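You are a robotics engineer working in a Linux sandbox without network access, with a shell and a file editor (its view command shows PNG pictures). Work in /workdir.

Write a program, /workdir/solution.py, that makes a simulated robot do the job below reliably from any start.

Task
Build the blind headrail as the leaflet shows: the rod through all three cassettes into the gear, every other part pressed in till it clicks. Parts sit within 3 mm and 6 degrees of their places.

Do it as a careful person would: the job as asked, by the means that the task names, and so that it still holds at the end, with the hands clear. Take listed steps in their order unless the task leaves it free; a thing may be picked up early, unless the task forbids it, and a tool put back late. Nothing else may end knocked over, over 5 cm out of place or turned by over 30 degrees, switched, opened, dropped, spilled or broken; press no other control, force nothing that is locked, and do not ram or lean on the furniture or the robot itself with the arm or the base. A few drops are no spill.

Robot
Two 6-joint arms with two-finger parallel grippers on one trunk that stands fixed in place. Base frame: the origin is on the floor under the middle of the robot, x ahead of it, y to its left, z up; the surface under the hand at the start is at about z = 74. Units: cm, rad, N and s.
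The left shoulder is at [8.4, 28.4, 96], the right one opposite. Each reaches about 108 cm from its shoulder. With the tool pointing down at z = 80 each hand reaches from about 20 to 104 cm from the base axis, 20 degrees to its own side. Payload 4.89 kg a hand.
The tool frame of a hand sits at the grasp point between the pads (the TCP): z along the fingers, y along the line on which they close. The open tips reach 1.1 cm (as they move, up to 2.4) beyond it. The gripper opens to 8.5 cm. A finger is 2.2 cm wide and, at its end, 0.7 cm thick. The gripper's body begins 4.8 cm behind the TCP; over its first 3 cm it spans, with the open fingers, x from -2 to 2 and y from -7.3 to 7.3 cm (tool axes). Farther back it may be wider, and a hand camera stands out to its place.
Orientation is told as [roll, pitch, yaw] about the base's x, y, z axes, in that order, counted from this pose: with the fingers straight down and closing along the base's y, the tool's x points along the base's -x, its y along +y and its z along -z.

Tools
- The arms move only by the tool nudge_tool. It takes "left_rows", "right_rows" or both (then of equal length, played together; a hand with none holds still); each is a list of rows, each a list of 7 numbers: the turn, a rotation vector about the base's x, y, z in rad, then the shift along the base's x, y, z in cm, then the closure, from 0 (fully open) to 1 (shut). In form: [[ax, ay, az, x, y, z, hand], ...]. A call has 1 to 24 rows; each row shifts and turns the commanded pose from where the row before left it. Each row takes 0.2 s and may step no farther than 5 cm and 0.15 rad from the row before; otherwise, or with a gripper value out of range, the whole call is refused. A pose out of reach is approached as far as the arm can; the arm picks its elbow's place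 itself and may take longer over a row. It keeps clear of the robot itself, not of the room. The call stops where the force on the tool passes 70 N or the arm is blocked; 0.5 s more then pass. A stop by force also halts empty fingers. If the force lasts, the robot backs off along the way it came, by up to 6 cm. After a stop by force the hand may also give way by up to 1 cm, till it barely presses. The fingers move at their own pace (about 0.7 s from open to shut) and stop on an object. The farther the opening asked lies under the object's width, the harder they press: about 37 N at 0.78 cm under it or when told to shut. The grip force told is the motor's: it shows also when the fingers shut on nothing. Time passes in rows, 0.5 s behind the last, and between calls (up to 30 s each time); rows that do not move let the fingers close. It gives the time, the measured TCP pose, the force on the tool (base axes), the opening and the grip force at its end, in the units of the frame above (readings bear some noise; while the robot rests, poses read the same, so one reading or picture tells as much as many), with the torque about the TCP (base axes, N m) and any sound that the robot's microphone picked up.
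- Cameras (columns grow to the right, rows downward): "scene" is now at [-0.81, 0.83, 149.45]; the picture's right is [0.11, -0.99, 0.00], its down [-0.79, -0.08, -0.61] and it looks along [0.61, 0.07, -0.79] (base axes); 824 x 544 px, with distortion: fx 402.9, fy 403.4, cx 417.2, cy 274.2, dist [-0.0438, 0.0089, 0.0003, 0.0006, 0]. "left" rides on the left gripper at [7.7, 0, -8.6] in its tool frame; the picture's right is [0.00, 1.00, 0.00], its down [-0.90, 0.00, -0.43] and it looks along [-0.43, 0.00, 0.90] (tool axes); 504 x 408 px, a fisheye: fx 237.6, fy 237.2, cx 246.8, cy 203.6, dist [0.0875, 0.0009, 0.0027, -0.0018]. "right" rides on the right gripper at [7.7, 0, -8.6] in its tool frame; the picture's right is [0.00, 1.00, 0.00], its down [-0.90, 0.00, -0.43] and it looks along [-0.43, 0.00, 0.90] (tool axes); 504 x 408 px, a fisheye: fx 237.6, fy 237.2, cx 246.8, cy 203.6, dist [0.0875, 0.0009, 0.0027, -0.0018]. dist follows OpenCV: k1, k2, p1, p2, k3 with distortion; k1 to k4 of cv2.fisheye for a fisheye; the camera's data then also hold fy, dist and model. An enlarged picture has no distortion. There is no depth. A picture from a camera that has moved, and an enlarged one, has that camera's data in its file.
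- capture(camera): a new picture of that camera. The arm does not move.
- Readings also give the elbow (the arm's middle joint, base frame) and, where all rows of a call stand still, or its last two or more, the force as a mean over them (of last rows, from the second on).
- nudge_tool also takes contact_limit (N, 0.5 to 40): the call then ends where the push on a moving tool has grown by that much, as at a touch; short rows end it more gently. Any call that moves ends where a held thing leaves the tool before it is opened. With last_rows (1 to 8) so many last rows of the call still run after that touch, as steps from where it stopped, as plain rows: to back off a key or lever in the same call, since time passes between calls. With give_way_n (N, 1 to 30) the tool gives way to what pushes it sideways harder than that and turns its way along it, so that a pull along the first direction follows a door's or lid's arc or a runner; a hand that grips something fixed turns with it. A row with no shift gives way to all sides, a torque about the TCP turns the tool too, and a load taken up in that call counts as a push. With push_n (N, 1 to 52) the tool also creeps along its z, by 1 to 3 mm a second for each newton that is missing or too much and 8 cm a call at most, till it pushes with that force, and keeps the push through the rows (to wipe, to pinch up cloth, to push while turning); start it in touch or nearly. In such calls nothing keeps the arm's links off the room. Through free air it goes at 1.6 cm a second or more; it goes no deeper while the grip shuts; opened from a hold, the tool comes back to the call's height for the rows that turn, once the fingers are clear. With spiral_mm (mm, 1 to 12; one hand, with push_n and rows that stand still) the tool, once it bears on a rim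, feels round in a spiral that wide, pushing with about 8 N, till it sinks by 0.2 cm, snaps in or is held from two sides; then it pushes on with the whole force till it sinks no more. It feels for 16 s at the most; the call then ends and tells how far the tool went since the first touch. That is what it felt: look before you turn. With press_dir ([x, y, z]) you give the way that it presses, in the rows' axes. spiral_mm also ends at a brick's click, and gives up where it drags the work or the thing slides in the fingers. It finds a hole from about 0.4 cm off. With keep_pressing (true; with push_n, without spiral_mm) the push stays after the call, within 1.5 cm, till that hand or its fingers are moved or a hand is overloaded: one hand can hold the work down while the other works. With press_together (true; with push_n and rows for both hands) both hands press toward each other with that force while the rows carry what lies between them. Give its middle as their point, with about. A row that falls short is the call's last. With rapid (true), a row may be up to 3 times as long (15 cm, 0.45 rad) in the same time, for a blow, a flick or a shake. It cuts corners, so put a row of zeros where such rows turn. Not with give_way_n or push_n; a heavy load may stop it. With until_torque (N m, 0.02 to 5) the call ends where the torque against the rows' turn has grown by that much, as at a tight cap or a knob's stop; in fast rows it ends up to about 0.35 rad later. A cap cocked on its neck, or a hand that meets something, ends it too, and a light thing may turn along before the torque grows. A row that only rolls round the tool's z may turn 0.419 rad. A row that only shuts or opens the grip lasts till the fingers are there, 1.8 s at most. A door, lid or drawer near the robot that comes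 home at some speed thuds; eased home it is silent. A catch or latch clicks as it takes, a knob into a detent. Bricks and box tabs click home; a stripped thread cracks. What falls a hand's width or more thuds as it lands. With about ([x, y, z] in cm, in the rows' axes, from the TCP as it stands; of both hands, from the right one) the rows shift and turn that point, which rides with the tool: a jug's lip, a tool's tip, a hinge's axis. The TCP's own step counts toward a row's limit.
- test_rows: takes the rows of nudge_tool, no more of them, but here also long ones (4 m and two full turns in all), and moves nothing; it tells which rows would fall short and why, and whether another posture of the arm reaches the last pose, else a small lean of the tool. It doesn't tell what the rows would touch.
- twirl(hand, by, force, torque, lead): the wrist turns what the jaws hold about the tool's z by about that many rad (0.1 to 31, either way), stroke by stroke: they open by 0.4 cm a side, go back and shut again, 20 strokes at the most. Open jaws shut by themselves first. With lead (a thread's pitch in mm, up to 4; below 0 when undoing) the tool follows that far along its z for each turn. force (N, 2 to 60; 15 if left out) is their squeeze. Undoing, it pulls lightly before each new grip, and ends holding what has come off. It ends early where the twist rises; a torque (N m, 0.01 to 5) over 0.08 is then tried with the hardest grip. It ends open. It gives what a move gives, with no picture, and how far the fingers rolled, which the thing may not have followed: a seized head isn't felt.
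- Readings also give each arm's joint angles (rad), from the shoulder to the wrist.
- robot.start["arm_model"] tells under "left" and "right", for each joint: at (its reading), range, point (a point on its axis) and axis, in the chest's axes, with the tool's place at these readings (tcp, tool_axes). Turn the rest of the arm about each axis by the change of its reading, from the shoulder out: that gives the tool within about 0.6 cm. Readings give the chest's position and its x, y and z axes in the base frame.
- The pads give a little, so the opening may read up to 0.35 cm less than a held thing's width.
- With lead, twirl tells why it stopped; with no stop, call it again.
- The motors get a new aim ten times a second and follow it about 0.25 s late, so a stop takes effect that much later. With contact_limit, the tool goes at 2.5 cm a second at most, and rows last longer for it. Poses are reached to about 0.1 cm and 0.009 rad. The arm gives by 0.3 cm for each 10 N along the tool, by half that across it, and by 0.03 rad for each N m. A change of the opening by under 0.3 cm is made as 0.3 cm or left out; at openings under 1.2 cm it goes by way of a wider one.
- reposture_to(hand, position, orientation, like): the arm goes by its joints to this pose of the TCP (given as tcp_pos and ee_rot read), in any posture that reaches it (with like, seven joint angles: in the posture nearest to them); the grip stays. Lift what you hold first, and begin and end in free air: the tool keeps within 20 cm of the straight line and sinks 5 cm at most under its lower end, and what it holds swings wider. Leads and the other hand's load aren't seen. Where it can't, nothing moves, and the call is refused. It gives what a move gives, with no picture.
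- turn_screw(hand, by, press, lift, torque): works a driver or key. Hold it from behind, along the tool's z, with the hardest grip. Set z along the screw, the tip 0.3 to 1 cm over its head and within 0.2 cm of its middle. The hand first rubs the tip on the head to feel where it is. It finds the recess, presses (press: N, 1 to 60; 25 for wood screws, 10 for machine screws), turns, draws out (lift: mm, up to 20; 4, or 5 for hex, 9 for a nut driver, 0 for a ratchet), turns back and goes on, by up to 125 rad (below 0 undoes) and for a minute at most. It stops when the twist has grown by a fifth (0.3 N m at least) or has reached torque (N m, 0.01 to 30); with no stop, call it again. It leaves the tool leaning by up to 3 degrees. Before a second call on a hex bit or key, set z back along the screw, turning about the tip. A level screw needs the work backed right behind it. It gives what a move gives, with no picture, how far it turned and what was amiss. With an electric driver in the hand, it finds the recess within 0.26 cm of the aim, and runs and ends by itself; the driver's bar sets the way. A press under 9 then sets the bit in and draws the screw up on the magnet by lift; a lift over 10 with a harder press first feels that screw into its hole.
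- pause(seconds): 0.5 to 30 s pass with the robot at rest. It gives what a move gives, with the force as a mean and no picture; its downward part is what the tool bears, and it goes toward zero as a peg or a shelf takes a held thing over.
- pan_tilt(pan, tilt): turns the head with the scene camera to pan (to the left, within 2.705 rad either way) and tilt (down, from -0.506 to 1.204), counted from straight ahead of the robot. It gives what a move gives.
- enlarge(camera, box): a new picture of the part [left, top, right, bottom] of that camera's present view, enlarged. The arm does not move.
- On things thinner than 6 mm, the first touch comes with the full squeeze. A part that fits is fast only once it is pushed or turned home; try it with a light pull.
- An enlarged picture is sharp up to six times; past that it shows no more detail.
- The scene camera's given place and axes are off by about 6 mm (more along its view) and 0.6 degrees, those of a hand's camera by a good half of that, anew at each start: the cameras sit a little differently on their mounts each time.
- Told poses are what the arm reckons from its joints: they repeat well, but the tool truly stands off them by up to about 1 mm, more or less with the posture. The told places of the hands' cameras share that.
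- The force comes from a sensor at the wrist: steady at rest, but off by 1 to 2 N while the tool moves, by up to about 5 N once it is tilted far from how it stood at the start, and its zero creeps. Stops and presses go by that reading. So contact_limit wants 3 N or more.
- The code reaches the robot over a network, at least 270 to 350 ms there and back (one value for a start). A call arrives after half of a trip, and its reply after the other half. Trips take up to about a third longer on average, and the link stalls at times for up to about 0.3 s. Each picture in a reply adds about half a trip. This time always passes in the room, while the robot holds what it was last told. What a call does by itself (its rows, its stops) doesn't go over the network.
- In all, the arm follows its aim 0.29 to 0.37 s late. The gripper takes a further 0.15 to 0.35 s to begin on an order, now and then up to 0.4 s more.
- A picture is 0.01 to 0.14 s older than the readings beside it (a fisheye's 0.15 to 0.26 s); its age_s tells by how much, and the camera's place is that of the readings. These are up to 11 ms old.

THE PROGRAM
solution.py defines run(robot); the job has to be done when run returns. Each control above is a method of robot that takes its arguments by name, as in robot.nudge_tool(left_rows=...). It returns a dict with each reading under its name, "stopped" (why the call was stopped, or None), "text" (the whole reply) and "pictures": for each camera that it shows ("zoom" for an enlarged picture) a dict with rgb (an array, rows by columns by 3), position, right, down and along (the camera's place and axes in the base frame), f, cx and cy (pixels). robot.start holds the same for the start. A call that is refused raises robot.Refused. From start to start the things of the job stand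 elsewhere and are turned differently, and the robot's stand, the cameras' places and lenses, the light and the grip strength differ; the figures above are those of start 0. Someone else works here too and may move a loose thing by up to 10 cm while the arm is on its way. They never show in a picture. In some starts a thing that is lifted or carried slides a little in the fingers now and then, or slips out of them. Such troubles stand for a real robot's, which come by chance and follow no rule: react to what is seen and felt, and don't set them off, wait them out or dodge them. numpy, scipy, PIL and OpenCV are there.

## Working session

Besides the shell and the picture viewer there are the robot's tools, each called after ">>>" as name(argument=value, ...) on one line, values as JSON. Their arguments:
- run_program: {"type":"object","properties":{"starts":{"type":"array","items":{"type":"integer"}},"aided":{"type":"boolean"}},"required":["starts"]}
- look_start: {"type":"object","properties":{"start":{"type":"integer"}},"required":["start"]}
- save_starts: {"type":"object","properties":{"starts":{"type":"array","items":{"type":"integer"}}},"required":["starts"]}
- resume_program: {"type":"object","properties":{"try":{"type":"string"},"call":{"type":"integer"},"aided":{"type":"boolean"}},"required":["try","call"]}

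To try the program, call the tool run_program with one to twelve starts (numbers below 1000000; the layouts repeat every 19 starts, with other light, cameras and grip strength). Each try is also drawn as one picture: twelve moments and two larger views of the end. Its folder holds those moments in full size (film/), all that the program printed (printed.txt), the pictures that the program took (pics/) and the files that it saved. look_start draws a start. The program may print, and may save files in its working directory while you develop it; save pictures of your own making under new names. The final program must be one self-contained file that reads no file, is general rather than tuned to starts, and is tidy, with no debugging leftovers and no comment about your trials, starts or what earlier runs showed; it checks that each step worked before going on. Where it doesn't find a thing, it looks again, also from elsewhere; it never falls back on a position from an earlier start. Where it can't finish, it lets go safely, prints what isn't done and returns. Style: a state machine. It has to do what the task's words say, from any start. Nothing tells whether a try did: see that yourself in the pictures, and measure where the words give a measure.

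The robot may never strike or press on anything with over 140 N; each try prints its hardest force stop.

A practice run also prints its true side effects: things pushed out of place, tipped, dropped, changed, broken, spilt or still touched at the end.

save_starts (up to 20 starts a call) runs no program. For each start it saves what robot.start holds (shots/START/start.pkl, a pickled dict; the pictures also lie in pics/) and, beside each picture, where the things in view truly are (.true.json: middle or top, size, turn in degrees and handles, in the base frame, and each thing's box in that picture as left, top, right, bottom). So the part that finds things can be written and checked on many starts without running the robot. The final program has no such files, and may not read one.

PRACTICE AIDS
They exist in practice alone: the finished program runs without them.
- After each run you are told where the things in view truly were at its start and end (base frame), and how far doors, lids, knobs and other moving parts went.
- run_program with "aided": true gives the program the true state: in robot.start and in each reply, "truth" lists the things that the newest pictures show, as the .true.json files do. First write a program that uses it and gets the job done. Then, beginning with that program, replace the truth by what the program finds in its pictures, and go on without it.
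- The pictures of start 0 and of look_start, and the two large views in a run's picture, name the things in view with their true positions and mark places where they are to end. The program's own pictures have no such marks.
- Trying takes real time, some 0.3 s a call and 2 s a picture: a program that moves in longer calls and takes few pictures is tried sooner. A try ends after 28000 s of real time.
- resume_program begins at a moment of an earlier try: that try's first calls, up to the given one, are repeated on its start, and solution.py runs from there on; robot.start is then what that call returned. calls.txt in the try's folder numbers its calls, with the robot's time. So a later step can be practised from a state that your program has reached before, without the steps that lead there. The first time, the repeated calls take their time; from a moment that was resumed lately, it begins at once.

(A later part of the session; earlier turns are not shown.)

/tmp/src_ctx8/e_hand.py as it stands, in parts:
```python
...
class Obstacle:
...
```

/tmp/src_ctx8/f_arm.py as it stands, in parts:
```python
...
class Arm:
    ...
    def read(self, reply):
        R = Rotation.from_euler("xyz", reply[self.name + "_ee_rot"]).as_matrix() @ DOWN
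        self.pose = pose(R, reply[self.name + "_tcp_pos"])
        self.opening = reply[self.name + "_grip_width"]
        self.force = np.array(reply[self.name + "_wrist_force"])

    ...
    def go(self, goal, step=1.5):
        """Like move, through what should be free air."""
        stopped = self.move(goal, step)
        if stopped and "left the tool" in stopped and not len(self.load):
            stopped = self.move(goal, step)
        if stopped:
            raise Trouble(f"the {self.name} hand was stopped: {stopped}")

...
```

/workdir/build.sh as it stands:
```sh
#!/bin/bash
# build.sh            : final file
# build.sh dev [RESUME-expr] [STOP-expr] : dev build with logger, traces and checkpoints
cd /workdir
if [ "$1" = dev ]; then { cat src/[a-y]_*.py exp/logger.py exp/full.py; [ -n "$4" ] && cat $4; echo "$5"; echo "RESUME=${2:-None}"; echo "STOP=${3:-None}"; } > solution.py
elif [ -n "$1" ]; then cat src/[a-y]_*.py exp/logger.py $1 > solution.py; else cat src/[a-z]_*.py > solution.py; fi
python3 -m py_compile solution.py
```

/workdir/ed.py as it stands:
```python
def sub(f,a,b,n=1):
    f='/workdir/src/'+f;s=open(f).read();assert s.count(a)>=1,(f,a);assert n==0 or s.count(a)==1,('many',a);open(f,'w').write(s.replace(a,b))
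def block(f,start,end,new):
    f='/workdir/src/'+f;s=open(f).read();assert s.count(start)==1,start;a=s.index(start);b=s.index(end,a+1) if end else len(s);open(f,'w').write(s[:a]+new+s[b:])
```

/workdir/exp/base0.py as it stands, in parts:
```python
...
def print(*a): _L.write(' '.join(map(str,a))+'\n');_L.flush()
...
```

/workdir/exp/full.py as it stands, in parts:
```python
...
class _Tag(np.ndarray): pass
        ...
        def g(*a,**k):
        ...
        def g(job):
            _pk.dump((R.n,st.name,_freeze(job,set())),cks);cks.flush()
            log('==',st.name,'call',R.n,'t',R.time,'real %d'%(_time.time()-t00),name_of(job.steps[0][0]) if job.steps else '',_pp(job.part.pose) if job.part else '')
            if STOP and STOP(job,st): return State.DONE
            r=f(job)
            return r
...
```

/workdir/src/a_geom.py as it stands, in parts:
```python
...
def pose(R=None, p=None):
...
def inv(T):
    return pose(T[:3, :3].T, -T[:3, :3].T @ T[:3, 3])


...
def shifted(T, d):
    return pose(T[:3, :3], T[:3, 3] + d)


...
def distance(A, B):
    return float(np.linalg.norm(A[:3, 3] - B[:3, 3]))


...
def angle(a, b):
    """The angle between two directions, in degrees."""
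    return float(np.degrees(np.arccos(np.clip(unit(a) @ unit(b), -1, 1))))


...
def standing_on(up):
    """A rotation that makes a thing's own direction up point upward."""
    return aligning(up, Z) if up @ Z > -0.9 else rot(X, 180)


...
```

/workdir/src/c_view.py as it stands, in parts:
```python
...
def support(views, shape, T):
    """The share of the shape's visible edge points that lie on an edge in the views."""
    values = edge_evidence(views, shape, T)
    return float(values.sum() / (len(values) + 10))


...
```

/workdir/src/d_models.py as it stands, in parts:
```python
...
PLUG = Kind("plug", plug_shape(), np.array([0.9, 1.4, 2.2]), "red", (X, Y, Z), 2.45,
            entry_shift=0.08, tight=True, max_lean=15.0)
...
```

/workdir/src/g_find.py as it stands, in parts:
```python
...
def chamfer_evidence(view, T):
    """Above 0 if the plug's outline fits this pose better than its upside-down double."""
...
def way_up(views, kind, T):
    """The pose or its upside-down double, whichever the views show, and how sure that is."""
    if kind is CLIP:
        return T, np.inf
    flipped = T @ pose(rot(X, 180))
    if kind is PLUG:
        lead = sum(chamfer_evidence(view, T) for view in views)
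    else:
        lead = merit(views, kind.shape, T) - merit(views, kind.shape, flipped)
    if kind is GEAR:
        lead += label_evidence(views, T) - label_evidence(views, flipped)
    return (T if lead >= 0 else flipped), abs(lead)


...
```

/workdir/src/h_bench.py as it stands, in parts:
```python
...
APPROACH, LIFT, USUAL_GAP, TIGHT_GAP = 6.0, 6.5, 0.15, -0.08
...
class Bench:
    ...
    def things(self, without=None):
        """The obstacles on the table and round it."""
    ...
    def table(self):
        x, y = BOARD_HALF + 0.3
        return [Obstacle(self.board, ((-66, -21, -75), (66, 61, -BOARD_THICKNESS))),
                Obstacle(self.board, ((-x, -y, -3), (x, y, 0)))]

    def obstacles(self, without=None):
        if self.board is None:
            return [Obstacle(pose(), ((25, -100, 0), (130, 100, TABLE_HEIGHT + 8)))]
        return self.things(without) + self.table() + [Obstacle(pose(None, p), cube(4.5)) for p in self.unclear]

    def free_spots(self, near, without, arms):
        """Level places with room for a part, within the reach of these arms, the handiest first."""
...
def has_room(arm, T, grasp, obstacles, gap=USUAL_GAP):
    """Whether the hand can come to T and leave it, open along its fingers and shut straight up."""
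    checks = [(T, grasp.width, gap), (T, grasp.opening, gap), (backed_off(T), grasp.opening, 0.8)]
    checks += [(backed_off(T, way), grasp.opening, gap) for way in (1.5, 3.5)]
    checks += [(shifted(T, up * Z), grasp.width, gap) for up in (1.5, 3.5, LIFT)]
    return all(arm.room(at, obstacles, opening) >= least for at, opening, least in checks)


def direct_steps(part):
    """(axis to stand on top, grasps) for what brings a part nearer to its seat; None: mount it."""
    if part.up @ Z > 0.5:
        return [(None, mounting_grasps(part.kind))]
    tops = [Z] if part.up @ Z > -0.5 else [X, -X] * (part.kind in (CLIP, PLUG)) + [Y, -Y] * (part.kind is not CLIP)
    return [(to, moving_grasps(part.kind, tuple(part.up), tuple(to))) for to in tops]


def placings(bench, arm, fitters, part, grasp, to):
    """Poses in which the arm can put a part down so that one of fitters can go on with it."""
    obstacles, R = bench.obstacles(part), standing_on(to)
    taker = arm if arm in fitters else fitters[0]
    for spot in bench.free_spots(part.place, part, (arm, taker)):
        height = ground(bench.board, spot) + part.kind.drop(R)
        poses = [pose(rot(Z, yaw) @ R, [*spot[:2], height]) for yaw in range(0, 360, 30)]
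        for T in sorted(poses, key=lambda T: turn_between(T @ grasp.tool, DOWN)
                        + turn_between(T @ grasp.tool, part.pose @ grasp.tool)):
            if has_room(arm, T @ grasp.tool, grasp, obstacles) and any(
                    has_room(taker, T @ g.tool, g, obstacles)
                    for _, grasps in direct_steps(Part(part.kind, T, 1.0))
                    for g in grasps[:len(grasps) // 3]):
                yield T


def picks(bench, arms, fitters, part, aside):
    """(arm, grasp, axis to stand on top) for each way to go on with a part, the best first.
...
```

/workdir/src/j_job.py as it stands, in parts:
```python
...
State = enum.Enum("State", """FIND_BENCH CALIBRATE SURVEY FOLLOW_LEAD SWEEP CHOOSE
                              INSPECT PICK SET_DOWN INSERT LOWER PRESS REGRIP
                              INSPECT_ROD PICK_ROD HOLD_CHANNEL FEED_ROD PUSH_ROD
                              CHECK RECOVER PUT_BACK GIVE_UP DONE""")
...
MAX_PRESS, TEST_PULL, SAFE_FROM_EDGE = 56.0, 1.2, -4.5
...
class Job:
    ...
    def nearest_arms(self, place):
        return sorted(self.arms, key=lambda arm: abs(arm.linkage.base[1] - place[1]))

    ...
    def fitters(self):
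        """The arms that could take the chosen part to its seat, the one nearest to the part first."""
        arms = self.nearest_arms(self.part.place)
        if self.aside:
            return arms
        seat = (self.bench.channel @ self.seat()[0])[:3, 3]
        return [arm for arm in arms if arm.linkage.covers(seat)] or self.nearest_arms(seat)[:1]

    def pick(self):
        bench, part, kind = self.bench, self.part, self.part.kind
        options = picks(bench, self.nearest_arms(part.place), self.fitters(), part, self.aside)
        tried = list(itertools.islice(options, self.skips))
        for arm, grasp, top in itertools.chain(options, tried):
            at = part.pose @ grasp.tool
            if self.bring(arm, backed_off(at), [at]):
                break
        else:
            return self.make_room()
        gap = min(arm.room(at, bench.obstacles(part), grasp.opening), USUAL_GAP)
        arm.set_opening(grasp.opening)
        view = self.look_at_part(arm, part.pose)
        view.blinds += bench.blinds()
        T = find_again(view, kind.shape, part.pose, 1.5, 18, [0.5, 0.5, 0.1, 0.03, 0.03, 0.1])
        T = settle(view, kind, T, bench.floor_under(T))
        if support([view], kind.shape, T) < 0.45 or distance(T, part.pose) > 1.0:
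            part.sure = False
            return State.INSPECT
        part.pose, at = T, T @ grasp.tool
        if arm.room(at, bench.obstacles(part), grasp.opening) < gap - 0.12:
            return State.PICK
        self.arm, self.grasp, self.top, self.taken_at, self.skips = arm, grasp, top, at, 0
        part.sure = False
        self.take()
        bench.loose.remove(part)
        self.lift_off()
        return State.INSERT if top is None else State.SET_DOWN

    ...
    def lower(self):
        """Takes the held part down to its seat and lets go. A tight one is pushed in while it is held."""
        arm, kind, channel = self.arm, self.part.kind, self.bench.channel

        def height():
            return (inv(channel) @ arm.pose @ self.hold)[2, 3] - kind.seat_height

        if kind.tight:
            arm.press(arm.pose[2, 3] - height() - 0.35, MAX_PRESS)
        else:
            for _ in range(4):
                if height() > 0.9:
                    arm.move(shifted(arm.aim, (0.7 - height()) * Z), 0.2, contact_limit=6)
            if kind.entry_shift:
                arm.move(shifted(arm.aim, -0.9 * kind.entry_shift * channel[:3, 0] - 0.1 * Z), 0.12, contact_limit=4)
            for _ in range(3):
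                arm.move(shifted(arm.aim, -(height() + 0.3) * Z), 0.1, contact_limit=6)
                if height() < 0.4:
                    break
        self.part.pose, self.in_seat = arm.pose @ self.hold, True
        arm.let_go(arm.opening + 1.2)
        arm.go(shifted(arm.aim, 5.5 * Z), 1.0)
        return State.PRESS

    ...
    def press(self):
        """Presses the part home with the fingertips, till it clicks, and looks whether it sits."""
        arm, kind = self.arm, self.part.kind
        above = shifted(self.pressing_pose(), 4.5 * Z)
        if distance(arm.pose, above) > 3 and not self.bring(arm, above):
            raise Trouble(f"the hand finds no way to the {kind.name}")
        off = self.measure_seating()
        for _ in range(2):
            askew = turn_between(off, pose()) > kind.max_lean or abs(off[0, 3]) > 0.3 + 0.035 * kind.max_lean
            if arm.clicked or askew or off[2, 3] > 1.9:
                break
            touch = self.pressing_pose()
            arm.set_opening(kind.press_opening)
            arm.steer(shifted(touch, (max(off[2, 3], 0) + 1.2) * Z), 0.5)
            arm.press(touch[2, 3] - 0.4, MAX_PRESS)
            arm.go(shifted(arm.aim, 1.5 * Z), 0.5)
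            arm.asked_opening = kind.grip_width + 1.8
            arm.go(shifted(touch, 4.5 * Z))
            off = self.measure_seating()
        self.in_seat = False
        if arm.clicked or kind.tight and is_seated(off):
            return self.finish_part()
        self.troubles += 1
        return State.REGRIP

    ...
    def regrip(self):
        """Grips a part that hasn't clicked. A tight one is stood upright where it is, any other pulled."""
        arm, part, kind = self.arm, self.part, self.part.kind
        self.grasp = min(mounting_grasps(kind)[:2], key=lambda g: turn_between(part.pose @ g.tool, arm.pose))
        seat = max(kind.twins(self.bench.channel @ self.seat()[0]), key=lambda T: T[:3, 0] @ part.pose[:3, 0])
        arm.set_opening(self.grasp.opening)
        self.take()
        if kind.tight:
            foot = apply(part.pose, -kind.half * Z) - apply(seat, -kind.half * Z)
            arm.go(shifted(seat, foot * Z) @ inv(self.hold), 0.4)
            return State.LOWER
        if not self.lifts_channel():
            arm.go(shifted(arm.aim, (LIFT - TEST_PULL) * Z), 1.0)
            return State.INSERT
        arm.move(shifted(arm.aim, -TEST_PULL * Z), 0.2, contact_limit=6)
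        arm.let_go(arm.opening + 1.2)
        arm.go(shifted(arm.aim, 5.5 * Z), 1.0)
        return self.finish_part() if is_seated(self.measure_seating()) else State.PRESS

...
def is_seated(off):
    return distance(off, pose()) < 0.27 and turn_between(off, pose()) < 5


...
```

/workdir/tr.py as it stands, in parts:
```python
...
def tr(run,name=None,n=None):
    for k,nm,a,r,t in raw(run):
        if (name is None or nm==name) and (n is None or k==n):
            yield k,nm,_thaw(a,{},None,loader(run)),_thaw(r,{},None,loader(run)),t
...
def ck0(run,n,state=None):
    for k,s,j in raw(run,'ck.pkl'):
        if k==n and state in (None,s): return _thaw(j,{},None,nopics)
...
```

```bash
cd /workdir && cat > /tmp/e3.py <<'EOF'
exec(open('/workdir/ed.py').read())
sub('g_find.py','lead = sum(chamfer_evidence(view, T) for view in views)','lead = sum(chamfer_evidence(view, T) for view in views) / 2')
sub('j_job.py','''        if support([view], kind.shape, T) < 0.45 or distance(T, part.pose) > 1.0:
''','''        if (support([view], kind.shape, T) < 0.45 or distance(T, part.pose) > 1.0
                or kind is PLUG and chamfer_evidence(view, T) < -5):
''')
sub('j_job.py','if arm.clicked or kind.tight and is_seated(off):','if arm.clicked:')
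sub('j_job.py','''        """Grips a part that hasn't clicked. A tight one is stood upright where it is, any other pulled."""''','''        """Grips a part that hasn't clicked. A tight one that is stuck is stood upright, any other pulled.

        A tight one that comes out freely was upside down, and is put down to be looked at again."""''')
sub('j_job.py','''        if kind.tight:
            foot =''','''        if kind.tight and not is_seated(inv(seat) @ part.pose):
            foot =''')
sub('j_job.py','''            arm.go(shifted(arm.aim, (LIFT - TEST_PULL) * Z), 1.0)
            return State.INSERT
''','''            arm.go(shifted(arm.aim, (LIFT - TEST_PULL) * Z), 1.0)
            self.top = Z
            return State.SET_DOWN if kind.tight else State.INSERT
''')
EOF
python3 /tmp/e3.py && ./build.sh dev "('030_start212',556)" "lambda job,st: job.troubles>7 or job.steps[0][0] is CLIP" && grep -n "" runs/030_start212/calls.txt | sed -n '555,559p' | cut -c1-140; sed -n 1,40p exp/logger.py
```

```text
555:555 1056.2 s nudge_tool
556:556 1058.6 s nudge_tool
557:557 1058.9 s enlarge
558:558 1059.7 s enlarge
559:559 1062.3 s nudge_tool


import pickle as _pk, time as _time, io as _io, os as _os, builtins as _bi
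np.set_printoptions(precision=3,suppress=True,linewidth=200)
_L=open('out.txt','w')
def log(*a): _L.write(' '.join(map(str,a))+'\n');_L.flush()
def print(*a): log('PRINT',*a);_bi.print(*a)
class Logged:
    """dev only: records calls"""
    def __init__(s,r,n=0):
        s.r=r;s.start=r.start;s.Refused=r.Refused;s.n=n;s.truth={};s.note(r.start);s.time=0
    def note(s,rep):
        if rep.get('truth'): s.truth=rep['truth']
    def __getattr__(s,name):
        if name.startswith('__'): raise AttributeError(name)
        def call(**kw):
            try: rep=getattr(s.r,name)(**kw)
            except s.r.Refused as e:
                s.n+=1;log('   REFUSED',name,e);raise
            s.n+=1;s.note(rep);s.time=rep.get('time',s.time)
            for p in rep.get('pictures',{}).values(): p['n']=s.n
            extra=[l[:90] for l in rep['text'].split('\n') if not l.startswith(('left_','right_','time','chest','head','left joints','right joints','stopped in'))]
            if name=='nudge_tool':
                h='left' if 'left_rows' in kw else 'right';st=rep['stopped'] or ''
                st='CONTACT' if 'as much as was asked' in st else st[:160]
                log(f'   [{s.n}] t={rep.get("time")}',h[0],len(kw[h+'_rows']),kw.get('contact_limit',''),rep[h+'_tcp_pos'],rep[h+'_ee_rot'],'F',rep[h+'_wrist_force'],'w',rep[h+'_grip_width'],'g',rep[h+'_grasp_force'],st,extra or '')
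            elif name=='test_rows':
                if 'would fall short' in rep['text']: log(f'   [{s.n}] test',rep['text'][:160].replace('\n',' '))
            else: log(f'   [{s.n}]',name,kw.get('camera',''),extra if name not in('enlarge','capture') else '')
            return rep
        return call
```

>>> resume_program(try="030_start212", call=556, aided=true)

```text
start 212: the program ran to its end; ended at 1310 s after 134 calls; force stops 0; side effects: none; picture: runs/031_start212/film.png
truly, at the start (base frame, cm): drive rod middle [50.8, 15.0, 76.3], turned -90.0 degrees; winder gear middle [70.1, 27.4, 76.5], turned -104.0 degrees; cord cassette middle [45.4, 8.3, 76.3], turned 68.0 degrees; cord cassette middle [66.2, 5.8, 76.3], turned -98.0 degrees; cord cassette middle [58.1, -16.4, 76.3], turned -79.0 degrees; end plug middle [74.2, -0.6, 75.8], turned 112.0 degrees; mounting clip middle [70.1, 12.4, 75.7], turned 47.0 degrees; mounting clip middle [53.6, 49.6, 75.7], turned -133.0 degrees; headrail channel middle [61.3, 18.0, 76.6], turned -90.0 degrees; headrail work board middle [60.3, 12.0, 75.0], turned -90.0 degrees
truly, at the end (base frame, cm): drive rod middle [61.1, 19.4, 76.8], turned -91.0 degrees; winder gear middle [61.3, 36.2, 77.5], turned -91.0 degrees; cord cassette middle [61.1, 18.4, 77.3], turned 89.0 degrees; cord cassette middle [61.2, 29.6, 77.3], turned -91.0 degrees; cord cassette middle [60.9, 7.2, 77.3], turned 89.0 degrees; end plug middle [60.8, 1.4, 77.4], turned -90.0 degrees; mounting clip middle [70.2, 12.4, 75.7], turned 47.0 degrees; mounting clip middle [53.6, 49.6, 75.7], turned -133.0 degrees; headrail work board middle [60.4, 12.0, 75.0], turned -90.0 degrees; headrail channel middle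 [61.1, 18.4, 76.6], turned -91.0 degrees; headrail leaflet middle [99.9, 12.4, 87.3], turned -101.0 degrees
```

```bash
cd /workdir && grep -v '^   \[' runs/031_start212/out.txt | cut -c1-170; grep heard runs/031_start212/out.txt | cut -c1-200; echo; grep -E '^==|PRINT' runs/030_start207/out.txt | grep -E 'plug|PRINT' | cut -c1-140
```

```text
== PRESS call 556 t 0 real 0 plug [61.2   1.51 76.99] x[-0.01  1.   -0.  ] z[0. 0. 1.]
  > find_rail 0.3s yaw -90.15 sup 0.92 marks 0.77 moved [-0.18  0.16  0.07] -0.52deg TRUE d=[-0.04 -0.01  0.07] yaw -90.0 tilt 0
  > find_held 0.2s plug sup 0.80 moved [ 0.06 -0.01  0.04] 0.4deg TRUE d=[0.01 0.06 0.09] yaw 90.0 tilt 180
  > seating [-0.06 -0.01 -0.04] [-0.2 -0.3  0.1] clicked False TRUE [ 0.   -0.1  -0.05] tilt 180
  > find_rail 0.2s yaw -90.15 sup 0.91 marks 0.78 moved [ 0.03 -0.03  0.09] 0.01deg TRUE d=[-0.01  0.06  0.09] yaw -90.0 tilt 0
  > find_held 0.1s plug sup 0.84 moved [ 0.06 -0.03  0.01] 0.3deg TRUE d=[0.02 0.03 0.14] yaw 90.0 tilt 180
  > seating [-0.06 -0.03 -0.01] [ 0.2 -0.2  0. ] clicked False TRUE [-0.1  -0.1  -0.05] tilt 180
  > find_rail 0.2s yaw -90.37 sup 0.89 marks 0.72 moved [-0.09  0.01  0.06] -0.22deg TRUE d=[ 0.   -0.03  0.07] yaw -90.0 tilt 0
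  > find_held 0.2s plug sup 0.84 moved [ 0.08 -0.04  0.02] 0.4deg TRUE d=[0.06 0.06 0.11] yaw 90.0 tilt 180
  > seating [-0.08 -0.04 -0.02] [ 0.3 -0.3 -0. ] clicked False TRUE [ 0.   -0.2  -0.05] tilt 180
== REGRIP call 598 t 1128.9 real 77 plug [61.06  1.56 77.41] x[-0.01 -1.    0.01] z[-0.    0.01  1.  ]
== SET_DOWN call 604 t 1143.7 real 87 plug [61.06  1.56 77.41] x[-0.01 -1.    0.01] z[-0.    0.01  1.  ]
  > find_held 0.1s plug sup 0.87 moved [-0.06 -0.   -0.05] 0.3deg TRUE d=[0.03 0.05 0.05] yaw 179.0 tilt 180
== CHOOSE call 612 t 1159.4 real 100 plug [72.33  1.97 77.1 ] x[1. 0. 0.] z[0. 0. 1.]
== PICK call 612 t 1159.4 real 100 plug [72.33  1.97 77.1 ] x[1. 0. 0.] z[0. 0. 1.]
  > find_again 0.0s plug sup 0.88 moved [0.02 0.03 0.03] 0.3deg TRUE d=[0.05 0.1  0.03] yaw -180.0 tilt 180
== INSPECT call 617 t 1169.5 real 106 plug [72.33  1.97 77.1 ] x[1. 0. 0.] z[0. 0. 1.]
  > find_near 0.1s plug 45 [0.87, 0.84, 0.83, 0.47]
  > way_up 0.1s plug sure 36 sup 0.87 [72.29  1.92 77.21] x[-1.   -0.02 -0.02] z[ 0.01  0.03 -1.  ] TRUE d=[-0.01  0.02  0.11] yaw -180.0 tilt 180
  > find_near 0.1s plug 45 [0.92, 0.92, 0.92, 0.46]
  > way_up 0.1s plug sure 71 sup 0.84 [72.33  1.98 77.13] x[1.   0.   0.01] z[ 0.01  0.   -1.  ] TRUE d=[0.03 0.08 0.03] yaw -180.0 tilt 180
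== PICK call 624 t 1184.3 real 114 plug [72.36  1.95 77.09] x[ 1.   -0.01  0.  ] z[ 0.  0. -1.]
  > find_again 0.0s plug sup 0.93 moved [-0.07  0.    0.07] 1.1deg TRUE d=[-0.01  0.06  0.06] yaw -180.0 tilt 180
== SET_DOWN call 631 t 1199.5 real 124 plug [72.34  1.96 77.13] x[1. 0. 0.] z[ 0. -0. -1.]
  > find_held 0.1s plug sup 0.86 moved [-0.03 -0.02 -0.04] 0.1deg TRUE d=[ 0.06  0.06 -0.02] yaw -57.0 tilt 90
== CHOOSE call 639 t 1215.9 real 136 plug [72.31  1.97 75.8 ] x[-0. -0. -1.] z[-0.5  -0.87  0.  ]
== PICK call 639 t 1215.9 real 136 plug [72.31  1.97 75.8 ] x[-0. -0. -1.] z[-0.5  -0.87  0.  ]
  > find_again 0.0s plug sup 0.92 moved [ 0.05 -0.01  0.01] 0.4deg TRUE d=[0.06 0.06 0.02] yaw 50.0 tilt 90
== SET_DOWN call 647 t 1233.2 real 147 plug [72.36  1.96 75.82] x[ 0.  0. -1.] z[-0.49 -0.87 -0.  ]
  > find_held 0.1s plug sup 0.88 moved [ 0.08 -0.01  0.05] 0.2deg TRUE d=[0.09 0.04 0.02] yaw 60.0 tilt 0
== CHOOSE call 655 t 1249.0 real 158 plug [72.38  1.95 77.1 ] x[-0.5  -0.87  0.  ] z[0. 0. 1.]
== PICK call 655 t 1249.0 real 158 plug [72.38  1.95 77.1 ] x[-0.5  -0.87  0.  ] z[0. 0. 1.]
  > find_again 0.0s plug sup 0.92 moved [-0.03 -0.04  0.05] 0.4deg TRUE d=[0.05 0.01 0.05] yaw 60.0 tilt 0
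== INSERT call 663 t 1264.5 real 167 plug [72.36  1.92 77.12] x[-0.51 -0.86  0.  ] z[0. 0. 1.]
  > find_held 0.1s plug sup 0.79 moved [-0.03 -0.02 -0.02] 0.1deg TRUE d=[-0.   -0.03  0.03] yaw -90.0 tilt 0
  > find_rail 0.2s yaw -90.45 sup 0.92 marks 0.80 moved [0.02 0.01 0.08] -0.08deg TRUE d=[ 0.02 -0.02  0.08] yaw -91.0 tilt 0
  > find_held 0.1s plug sup 0.79 moved [-0.01 -0.    0.  ] 0.0deg TRUE d=[-0.05  0.03 -0.02] yaw -90.0 tilt 0
  > find_rail 0.2s yaw -90.40 sup 0.92 marks 0.76 moved [-0.05 -0.01  0.04] 0.05deg TRUE d=[-0.03 -0.03  0.04] yaw -91.0 tilt 0
== LOWER call 673 t 1281.9 real 185 plug [61.05  1.33 81.18] x[ 0.  1. -0.] z[-0.  0.  1.]
== PRESS call 688 t 1308.2 real 213 plug [60.85  1.42 77.55] x[ 0.01  1.   -0.  ] z[-0.  0.  1.]
  > find_rail 0.2s yaw -90.68 sup 0.90 marks 0.78 moved [-0.1   0.08  0.05] -0.28deg TRUE d=[-0.03  0.05  0.05] yaw -91.0 tilt 0
  > find_held 0.2s plug sup 0.87 moved [-0.05 -0.02 -0.04] 0.2deg TRUE d=[0.05 0.1  0.05] yaw -90.0 tilt 0
  > seating [ 0.05 -0.01  0.04] [ 0.2 -0.  -0. ] clicked True TRUE [ 0.1  -0.    0.05] tilt 0
== SURVEY call 690 t 1308.2 real 215 clip 
END real 215 t 1308.2 calls 690
   [685] t=1301.8 l 3  [61.05, 1.39, 80.98] [0.012, -0.005, -1.575] F [-0.4, 0.1, 17.1] w 2.81 g 44.1  ['heard: snap']

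== SURVEY call 429 t 863.6 real 884 plug 
== CHOOSE call 441 t 876.8 real 897 plug 
== INSPECT call 441 t 876.8 real 897 plug [ 72.15 -18.57  75.8 ] x[-0. -0.  1.] z[ 0.38 -0.93  0.  ]
== PICK call 447 t 890.3 real 903 plug [ 72.17 -18.55  75.79] x[-0.  0.  1.] z[-0.37  0.93 -0.  ]
== SET_DOWN call 455 t 910.6 real 916 plug [ 72.13 -18.59  75.79] x[-0.  0.  1.] z[-0.38  0.93 -0.  ]
== CHOOSE call 463 t 926.0 real 928 plug [ 77.33 -15.96  75.8 ] x[-0. -0.  1.] z[0.5  0.87 0.  ]
== PICK call 463 t 926.0 real 928 plug [ 77.33 -15.96  75.8 ] x[-0. -0.  1.] z[0.5  0.87 0.  ]
== SET_DOWN call 471 t 941.3 real 938 plug [ 77.31 -15.92  75.8 ] x[0. 0. 1.] z[ 0.5   0.87 -0.  ]
== CHOOSE call 479 t 955.1 real 948 plug [ 77.31 -15.91  75.8 ] x[-0. -0.  1.] z[0.5  0.87 0.  ]
== PICK call 479 t 955.1 real 948 plug [ 77.31 -15.91  75.8 ] x[-0. -0.  1.] z[0.5  0.87 0.  ]
== SET_DOWN call 487 t 970.5 real 959 plug [ 77.25 -15.91  75.81] x[0. 0. 1.] z[ 0.5   0.86 -0.  ]
== CHOOSE call 495 t 984.2 real 969 plug [ 77.32 -15.92  75.8 ] x[-0. -0.  1.] z[0.5  0.87 0.  ]
== PICK call 495 t 984.2 real 969 plug [ 77.32 -15.92  75.8 ] x[-0. -0.  1.] z[0.5  0.87 0.  ]
== SET_DOWN call 503 t 999.7 real 979 plug [ 77.32 -15.94  75.81] x[0. 0. 1.] z[ 0.51  0.86 -0.  ]
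== CHOOSE call 511 t 1013.2 real 989 plug [ 77.31 -15.97  75.8 ] x[-0. -0.  1.] z[0.5  0.87 0.  ]
== PICK call 511 t 1013.2 real 989 plug [ 77.31 -15.97  75.8 ] x[-0. -0.  1.] z[0.5  0.87 0.  ]
== SET_DOWN call 520 t 1034.4 real 1001 plug [ 77.37 -15.89  75.78] x[-0. -0.  1.] z[0.51 0.86 0.  ]
== CHOOSE call 528 t 1050.8 real 1013 plug [ 77.3  -15.91  77.1 ] x[ 0.5  -0.87  0.  ] z[0. 0. 1.]
== PICK call 528 t 1050.8 real 1013 plug [ 77.3  -15.91  77.1 ] x[ 0.5  -0.87  0.  ] z[0. 0. 1.]
== INSERT call 537 t 1072.3 real 1026 plug [ 77.34 -15.94  77.1 ] x[ 0.52 -0.86 -0.  ] z[-0. -0.  1.]
== LOWER call 548 t 1093.3 real 1048 plug [ 66.44 -18.56  81.27] x[ 0.01  1.   -0.  ] z[-0.  0.  1.]
== PRESS call 562 t 1118.4 real 1079 plug [ 66.34 -18.54  77.33] x[ 0.01  1.   -0.  ] z[-0.  0.  1.]
PRINT The headrail is built.
```

```bash
cd /workdir; awk '/^== PICK call 463/{p=1} /^== CHOOSE call 479/{exit} p' runs/030_start207/out.txt | cut -c1-230 | head -40; sed -n 46,228p src/f_arm.py
```

```text
== PICK call 463 t 926.0 real 928 plug [ 77.33 -15.96  75.8 ] x[-0. -0.  1.] z[0.5  0.87 0.  ]
   [465] t=928.3 r 2  [77.3, -16.01, 83.61] [0.0, 0.002, 1.052] F [-0.3, 0.4, 0.1] w 4.21 g 0.1  
   [466] t=930.2 r 3  [77.3, -16.01, 83.61] [0.0, 0.002, 1.044] F [-0.1, 0.6, 0.0] w 4.61 g 0.0  
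   [467] enlarge right 
  > find_again 0.0s plug sup 0.88 moved [-0.03  0.02  0.03] 0.6deg TRUE d=[ 0.   -0.03  0.03] yaw 39.0 tilt 90
   [468] t=933.2 r 7 6 [77.32, -15.93, 81.08] [0.0, 0.002, 1.044] F [-0.1, -0.4, -0.3] w 4.61 g 0.1  
   [469] t=936.3 r 10 6 [77.35, -15.91, 77.59] [0.0, 0.002, 1.044] F [-0.4, 0.2, 0.1] w 4.61 g 0.0  
   [470] t=939.2 r 3  [77.35, -15.91, 77.6] [0.0, 0.002, 1.044] F [0.0, 0.2, -0.1] w 2.81 g 43.3  
   [471] t=941.3 r 5  [77.34, -15.92, 80.52] [0.0, 0.002, 1.044] F [-0.1, 0.3, -0.1] w 2.81 g 43.1  
== SET_DOWN call 471 t 941.3 real 938 plug [ 77.31 -15.92  75.8 ] x[0. 0. 1.] z[ 0.5   0.87 -0.  ]
   [473] t=943.3 r 2  [77.35, -15.92, 80.52] [0.0, 0.002, 1.044] F [-0.4, 0.5, 0.0] w 2.81 g 42.9  
   [474] t=944.7 r 2  [77.31, -15.93, 79.57] [0.0, 0.002, 1.044] F [0.1, 0.8, -0.6] w 2.81 g 43.1  
   [475] enlarge right 
  > find_held 0.2s plug sup 0.85 moved [ 0.03 -0.    0.06] 0.1deg TRUE d=[-0.04  0.03 -0.01] yaw -88.0 tilt 90
   [476] t=947.6 r 5 5 [77.29, -15.87, 78.06] [0.0, 0.002, 1.044] F [-0.2, -0.3, 0.0] w 2.81 g 43.7  
   [477] t=950.4 r 13 3 [77.32, -15.88, 77.6] [0.0, 0.002, 1.044] F [0.0, 0.1, 0.6] w 2.81 g 43.0 CONTACT 
   [478] t=952.5 r 3  [77.32, -15.88, 77.6] [0.0, 0.002, 1.044] F [0.3, 0.1, 0.2] w 4.21 g 0.0  
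   [479] t=955.1 r 8  [77.27, -15.9, 83.6] [0.0, 0.002, 1.044] F [0.6, -0.7, -0.4] w 4.21 g 0.0  
class Arm:
    """One arm with its hand and camera. aim is the pose that it was last told to take."""

    def __init__(self, robot, name):
        self.robot, self.name = robot, name
        start = robot.start
        self.linkage = Linkage(start["arm_model"][name], np.array(start["chest position"]))
        self.read(start)
        self.aim = self.pose
        self.asked_opening = self.opening
        self.lens = start["pictures"][name]
        self.mount = inv(self.pose) @ camera_pose(self.lens)
        self.correction = np.eye(4)
        self.home = pose(DOWN, (42, np.copysign(47, self.linkage.base[1]), 104))
        self.load = np.zeros((0, 4))
        self.clicked = False

    def read(self, reply):
        R = Rotation.from_euler("xyz", reply[self.name + "_ee_rot"]).as_matrix() @ DOWN
        self.pose = pose(R, reply[self.name + "_tcp_pos"])
        self.opening = reply[self.name + "_grip_width"]
        self.force = np.array(reply[self.name + "_wrist_force"])

    def rows(self, poses):
        closure = float(np.clip(1 - self.asked_opening / FULL_OPENING, 0, 1))
        return [[*map(float, rotvec(B @ inv(A))), *map(float, B[:3, 3] - A[:3, 3]), closure]
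                for A, B in zip([self.aim] + poses, poses)]

    def follow(self, poses, **options):
        """Goes through the poses, one a row. Returns why it stopped early, or None."""
        for first in range(0, len(poses), 24):
            start, chunk = self.aim, poses[first:first + 24]
            reply = self.robot.nudge_tool(**{self.name + "_rows": self.rows(chunk)}, **options)
            self.read(reply)
            heard = reply["text"].lower().partition("heard")[2]
            self.clicked |= "snap" in heard or "click" in heard
            self.aim = chunk[-1]
            give = 1.6 + 0.05 * np.linalg.norm(self.force)
            astray = distance(self.pose, self.aim) > give or turn_between(self.pose, self.aim) > 6
            if reply["stopped"] or astray:
                self.aim = self.pose
                if "row's line" in (reply["stopped"] or "") and turn_between(start, chunk[-1]) < 1e-3:
                    way = unit(chunk[-1][:3, 3] - start[:3, 3])
                    self.aim = shifted(start, way * (way @ (self.pose - start)[:3, 3]))
                return reply["stopped"] or "it fell short"
        return None

    def move(self, goal, step=1.5, **options):
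        """Goes straight to a pose, by step cm a row."""
        poses = between(self.aim, goal, shift=step, turn=min(0.1, 0.1 * step))
        return self.follow(poses + [goal], **options)

    def go(self, goal, step=1.5):
        """Like move, through what should be free air."""
        stopped = self.move(goal, step)
        if stopped and "left the tool" in stopped and not len(self.load):
            stopped = self.move(goal, step)
        if stopped:
            raise Trouble(f"the {self.name} hand was stopped: {stopped}")

    def steer(self, goal, step=0.15, limit=4, point=np.zeros(3)):
        """A careful move that brings a point of the tool frame exactly. True if it met something.

        The arm doesn't make very small turns, so those are made up for by a shift."""
        self.aim = shifted(self.aim, 0.6 * (self.pose - self.aim)[:3, 3])
        if turn_between(self.pose, goal) < 0.5:
            goal = pose(self.aim[:3, :3], apply(goal, point) - self.pose[:3, :3] @ point)
        else:
            self.aim = self.aim @ twist([0, 0, 0, *rotvec(inv(self.aim) @ self.pose) / 2])
        return self.move(goal, step, contact_limit=limit) is not None

    def press(self, lowest, most):
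        """Comes down to a touch and presses ever harder: till a click, so many N or this height."""
        rest = self.force
        self.move(shifted(self.aim, (lowest - self.aim[2, 3]) * Z), 0.15, contact_limit=5)
        for _ in range(30):
            push = self.force - rest
            if self.clicked or push[2] > most or self.pose[2, 3] < lowest:
                break
            step = 0.012 * push * (1, 1, 0) - 0.25 * Z
            self.follow([shifted(self.aim, share * step) for share in (0.5, 1, 1)])
        self.move(shifted(self.aim, (self.pose - self.aim)[2, 3] * Z), 0.5)

    def set_opening(self, opening):
        if abs(opening - self.asked_opening) > 0.05:
            self.asked_opening = opening
            self.follow([self.aim] * 3)

    def grip(self, width):
        """Squeezes a thing of this width with full force; the fingers go no farther if it slips."""
        self.set_opening(max(width - SQUEEZE, 0))

    @property
    def grips(self):
        """Whether something keeps the fingers apart."""
        return self.opening > self.asked_opening + 0.25

    def carry(self, box, hold):
        """Notes the room that a held thing takes; hold is its pose in the tool frame."""
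        self.load = placed(hold, spheres_in(box, 0.9, 0.1))

    def let_go(self, opening):
        self.set_opening(min(opening, FULL_OPENING))
        self.load = np.zeros((0, 4))

    def room(self, T, obstacles, opening=None):
        """The gap that the arm leaves at a pose, as it is or with an empty hand so far open."""
        posture = self.linkage.posture(T)
        if posture is None:
            return -np.inf
        if opening is None:
            spheres = np.vstack([hand_spheres(round(self.opening, 1)), self.load])
        else:
            spheres = hand_spheres(round(opening, 1))
        return min(clearance(posture[1], obstacles), clearance(placed(T, spheres), obstacles))

    def can_follow(self, poses, obstacles, gap):
        postures = [self.linkage.posture(T) for T in poses]
        if any(p is None for p in postures):
            return False
        if np.abs(np.diff([p[0] for p in postures])).max(initial=0) > 90:
            return False
        return all(self.room(T, obstacles) >= gap for T in poses)

    def accepts(self, poses):
        """Asks the robot whether it would keep clear of itself."""
        picks = np.unique(np.linspace(0, len(poses) - 1, min(len(poses), 24)).round().astype(int))
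        try:
            reply = self.robot.test_rows(**{self.name + "_rows": self.rows([poses[i] for i in picks])})
        except self.robot.Refused:
            return False
        return "would fall short" not in reply["text"]

    def route(self, goal, obstacles, then=()):
        """A clear way to the goal, as one pose a row, or None. The poses of then must work too."""
        start = self.aim
        gap = min(1.5, self.room(goal, obstacles) - 0.1, self.room(start, obstacles) - 0.1)
        if not np.isfinite(gap):
            return None
        stride = np.clip(2 * gap + 0.7, 1.5, 3.5)
        hub = self.linkage.base * (1, 0.35, 1) + (46, 0, 0)
        ways = [[]]
        for height in max(start[2, 3], goal[2, 3]) + np.array([0, 3, 7, 14]):
            a, b = (shifted(T, (height - T[2, 3]) * Z) for T in (start, goal))
            ways += [[a, b], [a, pose(goal[:3, :3], a[:3, 3]), b], [a, pose(start[:3, :3], b[:3, 3]), b],
                     [a] + [pose(T[:3, :3], [*hub[:2], height]) for T in (start, goal)] + [b]]
        refusals = 0
        for way, long_way in itertools.product(ways, (False, True)):
            stops = [start] + way + [goal]
            legs = [between(A, B, long_way and turn_between(A, B) > 1, stride, 0.125)
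                    for A, B in zip(stops, stops[1:]) if not np.allclose(A, B)]
            poses = [T for leg in legs for T in leg + leg[-1:]] or [goal]
            if refusals < 8 and self.can_follow([start] + poses, obstacles, gap):
                if self.accepts(poses + list(then)):
                    return poses
                refusals += 1
        return None

    def travel(self, goal, obstacles, then=()):
        """Goes to the goal by a clear way. False if there is none."""
        poses = self.route(goal, obstacles, then)
        if poses is None:
            return False
        stopped = self.follow(poses)
        if stopped:
            raise Trouble(f"the {self.name} hand was stopped on its way: {stopped}")
        self.aim = pose(self.aim[:3, :3], (self.aim[:3, 3] + self.pose[:3, 3]) / 2)
        return True

    def vantage(self, target, yaw, lean, away):
        """The pose from which the camera looks at a point, from so far away."""
        R = tool_rotation(yaw, lean)
        return pose(R, target - R @ apply(self.mount, away * Z))

    def look(self, points):
        """An enlarged picture of the part of the view that holds the points."""
        picture = enlarge(self.robot, self.name, self.lens, self.pose @ self.mount, points)
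        view = View(picture, self.correction)
        view.tool = view.told @ inv(self.mount)
        view.blinds.append((view.tool, hand_blind(self.opening)))
        return view
```

```bash
cd /workdir && ./build.sh && cat > /tmp/t52.py <<'EOF'
exec(open('/workdir/tr.py').read())
np.set_printoptions(precision=2,suppress=True,linewidth=160)
for n in (447,463,479,511):
    job=ck0('030_start207',n,'PICK');b=job.bench;p=job.part
    print(n,'aside',job.aside,'skips',job.skips,[a.name for a in job.fitters()],[(q.kind.name,q.place) for q in b.loose],'leaflet',b.leaflet[:3,3])
    print('  opts',[(a.name,to,round(angle(((p.pose@g.tool)[:3,2]),-Z))) for a,g,to in itertools.islice(picks(b,job.nearest_arms(p.place),job.fitters(),p,job.aside),8)])
    obs=b.obstacles(p)
    for to,gr in direct_steps(p):
        for a in job.arms:
            ok=[i for i,g in enumerate(gr) if has_room(a,p.pose@g.tool,g,obs)]
            print('  ',to,len(gr),a.name,ok[:20],[next(placings(b,a,job.fitters(),p,gr[i],to),None) is not None for i in ok[:20]])
EOF
python3 /tmp/t52.py; sed -n 1,95p src/h_bench.py
```

```text
447 aside False skips 0 ['right', 'left'] [('plug', array([ 72.17, -18.55,  75.79])), ('clip', array([59.96,  2.34, 75.7 ])), ('clip', array([82.79, 26.13, 75.13]))] leaflet [90.01 -2.74 73.93]
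  opts [('right', array([1., 0., 0.]), 0), ('left', array([1., 0., 0.]), 0), ('right', array([1., 0., 0.]), 0), ('left', array([1., 0., 0.]), 0), ('right', array([1., 0., 0.]), 0), ('left', array([1., 0., 0.]), 0), ('right', array([1., 0., 0.]), 0), ('left', array([1., 0., 0.]), 0)]
   [0. 0. 1.] 174 left [] []
   [0. 0. 1.] 174 right [] []
463 aside False skips 0 ['right', 'left'] [('clip', array([59.96,  2.34, 75.7 ])), ('clip', array([82.79, 26.13, 75.13])), ('plug', array([ 77.33, -15.96,  75.8 ]))] leaflet [90.01 -2.74 73.93]
  opts [('right', array([1., 0., 0.]), 0), ('right', array([1., 0., 0.]), 0), ('right', array([1., 0., 0.]), 0), ('right', array([1., 0., 0.]), 0), ('right', array([1., 0., 0.]), 0), ('right', array([1., 0., 0.]), 0), ('right', array([0., 0., 1.]), 31), ('right', array([0., 0., 1.]), 31)]
   [0. 0. 1.] 174 left [] []
   [0. 0. 1.] 174 right [] []
479 aside False skips 0 ['right', 'left'] [('clip', array([59.96,  2.34, 75.7 ])), ('clip', array([82.79, 26.13, 75.13])), ('plug', array([ 77.31, -15.91,  75.8 ]))] leaflet [90.01 -2.74 73.93]
  opts [('right', array([1., 0., 0.]), 0), ('right', array([1., 0., 0.]), 0), ('right', array([1., 0., 0.]), 0), ('right', array([1., 0., 0.]), 0), ('right', array([1., 0., 0.]), 0), ('right', array([1., 0., 0.]), 0), ('right', array([0., 0., 1.]), 31), ('right', array([0., 0., 1.]), 31)]
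   [0. 0. 1.] 174 left [] []
   [0. 0. 1.] 174 right [] []
511 aside False skips 0 ['right', 'left'] [('clip', array([59.96,  2.34, 75.7 ])), ('clip', array([82.79, 26.13, 75.13])), ('plug', array([ 77.31, -15.97,  75.8 ]))] leaflet [90.01 -2.74 73.93]
  opts [('right', array([0., 0., 1.]), 31), ('right', array([0., 0., 1.]), 31), ('right', array([0., 0., 1.]), 31), ('right', array([1., 0., 0.]), 0), ('right', array([1., 0., 0.]), 0), ('right', array([1., 0., 0.]), 0), ('right', array([1., 0., 0.]), 0), ('right', array([1., 0., 0.]), 0)]
   [0. 0. 1.] 174 left [] []
   [0. 0. 1.] 174 right [23, 66, 109] [True, True, True]
# ----------------------------------------------------------------------------------------------
# What is known of the bench, and the ways to pick a part up and to put it down.
# ----------------------------------------------------------------------------------------------

APPROACH, LIFT, USUAL_GAP, TIGHT_GAP = 6.0, 6.5, 0.15, -0.08
CHANNEL_BOXES = [((-CHANNEL_HALF_LENGTH, y0, 0), (CHANNEL_HALF_LENGTH, y1, top))
                 for y0, y1, top in ((-1.8, -1.46, 3.4), (-1.5, 1.5, 0.4), (1.46, 1.8, 3.4))]
OVER_CHANNEL = [((-19, -3.9, 2.6), (19, 3.9, 10)), ((-18, -1.2, 0), (18, 1.2, 3))]
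ROD_BOX = ROD.solid[0]
ROD_RUN_UP = ((CHANNEL_HALF_LENGTH, -3.0, -1.0), (53.0, 3.0, 6.0))
WALLS = [((-90, -60, -75), (-70, 100, 120)), ((-90, 61, -75), (90, 80, 120))]


class Bench:
    """Where the board, the leaflet, the channel, the loose rod and the loose parts are.

    unclear are places where a missing part may lie."""

    def __init__(self):
        self.board = self.leaflet = self.channel = self.rod = None
        self.loose, self.unclear = [], []
        self.rail, self.rail_boxes = CHANNEL, list(CHANNEL_BOXES)

    def mount(self, shape, box, offset):
        self.rail = self.rail.joined(shape, offset)
        self.rail_boxes.append(np.add(box, offset))

    def level(self, T):
        """A pose laid flat on the board."""
        return pose(rot(Z, heading(T[:3, 0])), [*T[:2, 3], self.board[2, 3]])

    def floor_under(self, T):
        """The height of the table, the board or the channel's floor under a pose."""
        x, y, _ = np.abs(inv(self.channel) @ T)[:3, 3]
        return ground(self.board, T[:3, 3]) + FLOOR_TOP * (x < CHANNEL_HALF_LENGTH and y < CHANNEL_HALF_WIDTH)

    def way_off_rod(self, part):
        """For a clip that has fallen round the rod: the poses by which it comes off. Else none."""
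        T, along = part.pose, self.channel[:3, 0]
        rod = apply(self.channel, (along @ (T - self.channel)[:3, 3], 0, ROD_HEIGHT))
        _, y, z = apply(inv(T), rod)
        if part.kind is not CLIP or abs(y) > 1.75 or not -0.9 < z < 0.6 or not 42 < angle(T[:3, 2], Z) < 125:
            return []
        nestled = shifted(T, rod - apply(T, (0, -1.35 * np.sign(T[2, 1]), 0.2)))
        up = rot(along * np.sign(np.cross(Z, T[:3, 2]) @ along), 31) @ Z
        tipped = pose(None, rod) @ pose(aligning(T[:3, 2], up)) @ shifted(nestled, -rod)
        return [nestled, tipped, shifted(tipped, 2.5 * up)]

    def sheet(self, depth):
        """The pose and the box of the leaflet."""
        width, height = LEAFLET_SIZE
        return (self.leaflet @ pose(rot(Y, LEAFLET_LEAN)),
                ((-0.3, -width / 2, 0), (depth, width / 2, height)))

    def blinds(self):
        return [(self.channel, self.rail_boxes), (self.sheet(0.3)[0], [self.sheet(0.3)[1]])]

    def movables(self):
        """(pose, box) of the loose parts and the loose rod."""
        return [(p.pose, p.kind.box) for p in self.loose] + [(self.rod, ROD_BOX)] * (self.rod is not None)

    def known(self):
        """(pose, box) of all that is known to be on the table."""
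        return (self.movables() + [(T, box) for T, boxes in self.blinds() for box in boxes]
                + [(self.board, box) for box in ROD_RESTS])

    def could_rest(self, part, T):
        """Whether the part at this pose would neither float nor be inside something else."""
        points = placed(T, np.vstack([spheres_in(box, 0.8, 0.0) for box in part.kind.shape.solid]))
        others = [Obstacle(*thing) for thing in self.known() if thing[0] is not part.pose]
        return -0.65 < clearance(points, others + self.table()) < 0.8

    def things(self, without=None):
        """The obstacles on the table and round it."""
        found = [Obstacle(self.board, box, 0.25) for box in ROD_RESTS + WALLS]
        found.append(Obstacle(*self.sheet(9.0), 0.8))
        if without is not CHANNEL:
            found += [Obstacle(self.channel, box, 0.1) for box in self.rail_boxes]
        if self.rod is not None and without is not ROD:
            found.append(Obstacle(self.rod, ROD_BOX, 0.25))
        return found + [Obstacle(p.pose, p.kind.box, 0.1 if p.sure else 0.3)
                        for p in self.loose if p is not without]

    def table(self):
        x, y = BOARD_HALF + 0.3
        return [Obstacle(self.board, ((-66, -21, -75), (66, 61, -BOARD_THICKNESS))),
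                Obstacle(self.board, ((-x, -y, -3), (x, y, 0)))]

    def obstacles(self, without=None):
        if self.board is None:
            return [Obstacle(pose(), ((25, -100, 0), (130, 100, TABLE_HEIGHT + 8)))]
        return self.things(without) + self.table() + [Obstacle(pose(None, p), cube(4.5)) for p in self.unclear]

    def free_spots(self, near, without, arms):
        """Level places with room for a part, within the reach of these arms, the handiest first."""
```

```bash
cd /workdir && cat > /tmp/e4.py <<'EOF'
exec(open('/workdir/ed.py').read())
sub('h_bench.py','''    obstacles, R = bench.obstacles(part), standing_on(to)
    taker = arm if arm in fitters else fitters[0]
    for spot in bench.free_spots(part.place, part, (arm, taker)):
        height''','''    obstacles, R = bench.obstacles(part), standing_on(to)
    widened = [Obstacle(o.pose, o.box, o.margin + 0.6) for o in bench.things(part)] + bench.table()
    taker = arm if arm in fitters else fitters[0]
    for spot in bench.free_spots(part.place, part, (arm, taker)):
        if part.up @ to > 0.5 and np.linalg.norm((spot - part.place)[:2]) < 2:
            continue
        height''')
sub('h_bench.py','has_room(taker, T @ g.tool, g, obstacles)','has_room(taker, T @ g.tool, g, widened)')
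EOF
python3 /tmp/e4.py && ./build.sh && cat /tmp/t20.py | head -60; grep -n "class Obstacle" -A12 src/*.py
```

```text
exec(open('/workdir/tr.py').read())
import time,sys
rng=np.random.default_rng(int(sys.argv[3]) if len(sys.argv)>3 else 0)
kind={k.name:k for k in KINDS}[sys.argv[1]];N=int(sys.argv[2])
jobs=[]
for r in ('023_start110','023_start101','024_start108','024_start107'):
    if os.path.exists('/workdir/runs/%s/ck.pkl'%r):
        js=[j for j in cks(r,'PICK') if j.steps[0][0] is kind]
        jobs+=js[:1]+js[-1:]
print(len(jobs))
from collections import Counter
C=Counter()
for up in (X,-X,Y,-Y,Z,-Z):
  n=0
  while n<N:
    job=jobs[rng.integers(len(jobs))];b=job.bench;b.loose=[];b.unclear=[];job.aside=False
    u=up if kind is not GEAR or abs(up@Y)<.5 else kind.ups[0 if up@Y>0 else 1]
    R=rot(Z,rng.uniform(0,360))@standing_on(u)
    p=apply(b.board,(rng.uniform(-45,45),rng.uniform(-17,22),0));p[2]=ground(b.board,p)+kind.drop(R)
    if abs(rim_gap(b.board,p)[0])<2.5: continue
    part=Part(kind,pose(R,p),1,True);pts=placed(part.pose,np.vstack([spheres_in(x,.4,0) for x in kind.shape.solid]))
    if clearance(pts,[Obstacle(*t) for t in b.known()])<0: continue
    n+=1;chain=[];t=time.time();p0=p
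    for step in range(7):
        b.loose=[part];job.part=part;F=job.fitters();o=next(picks(b,job.nearest_arms(part.place),F,part,False),None)
        if o is None: chain.append('STUCK');break
        a,g,to=o
        if to is None: chain.append('M');break
        chain.append('a' if to@part.up>.5 else 't')
        b.loose=[];part=Part(kind,next(placings(b,a,F,part,g,to)),1,True)
    C[(tuple(up.astype(int).tolist()),''.join(chain))]+=1
    if chain[-1]!='M': print(up,chain,np.round(apply(inv(b.board),p0),1))
for k in sorted(C): print(kind.name,k,C[k])
src/e_hand.py:55:class Obstacle:
src/e_hand.py-56-    pose: np.ndarray
src/e_hand.py-57-    box: tuple
src/e_hand.py-58-    margin: float = 0.0
src/e_hand.py-59-
src/e_hand.py-60-
src/e_hand.py-61-def clearance(spheres, obstacles, enough=3.0):
src/e_hand.py-62-    """The least gap between spheres and obstacles, up to enough."""
src/e_hand.py-63-    middle = spheres[:, :3].mean(0)
src/e_hand.py-64-    extent = (np.linalg.norm(spheres[:, :3] - middle, axis=1) + spheres[:, 3]).max()
src/e_hand.py-65-    gap = enough
src/e_hand.py-66-    for o in obstacles:
src/e_hand.py-67-        if box_distance(middle, o.pose, o.box) - extent - o.margin < gap:
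```

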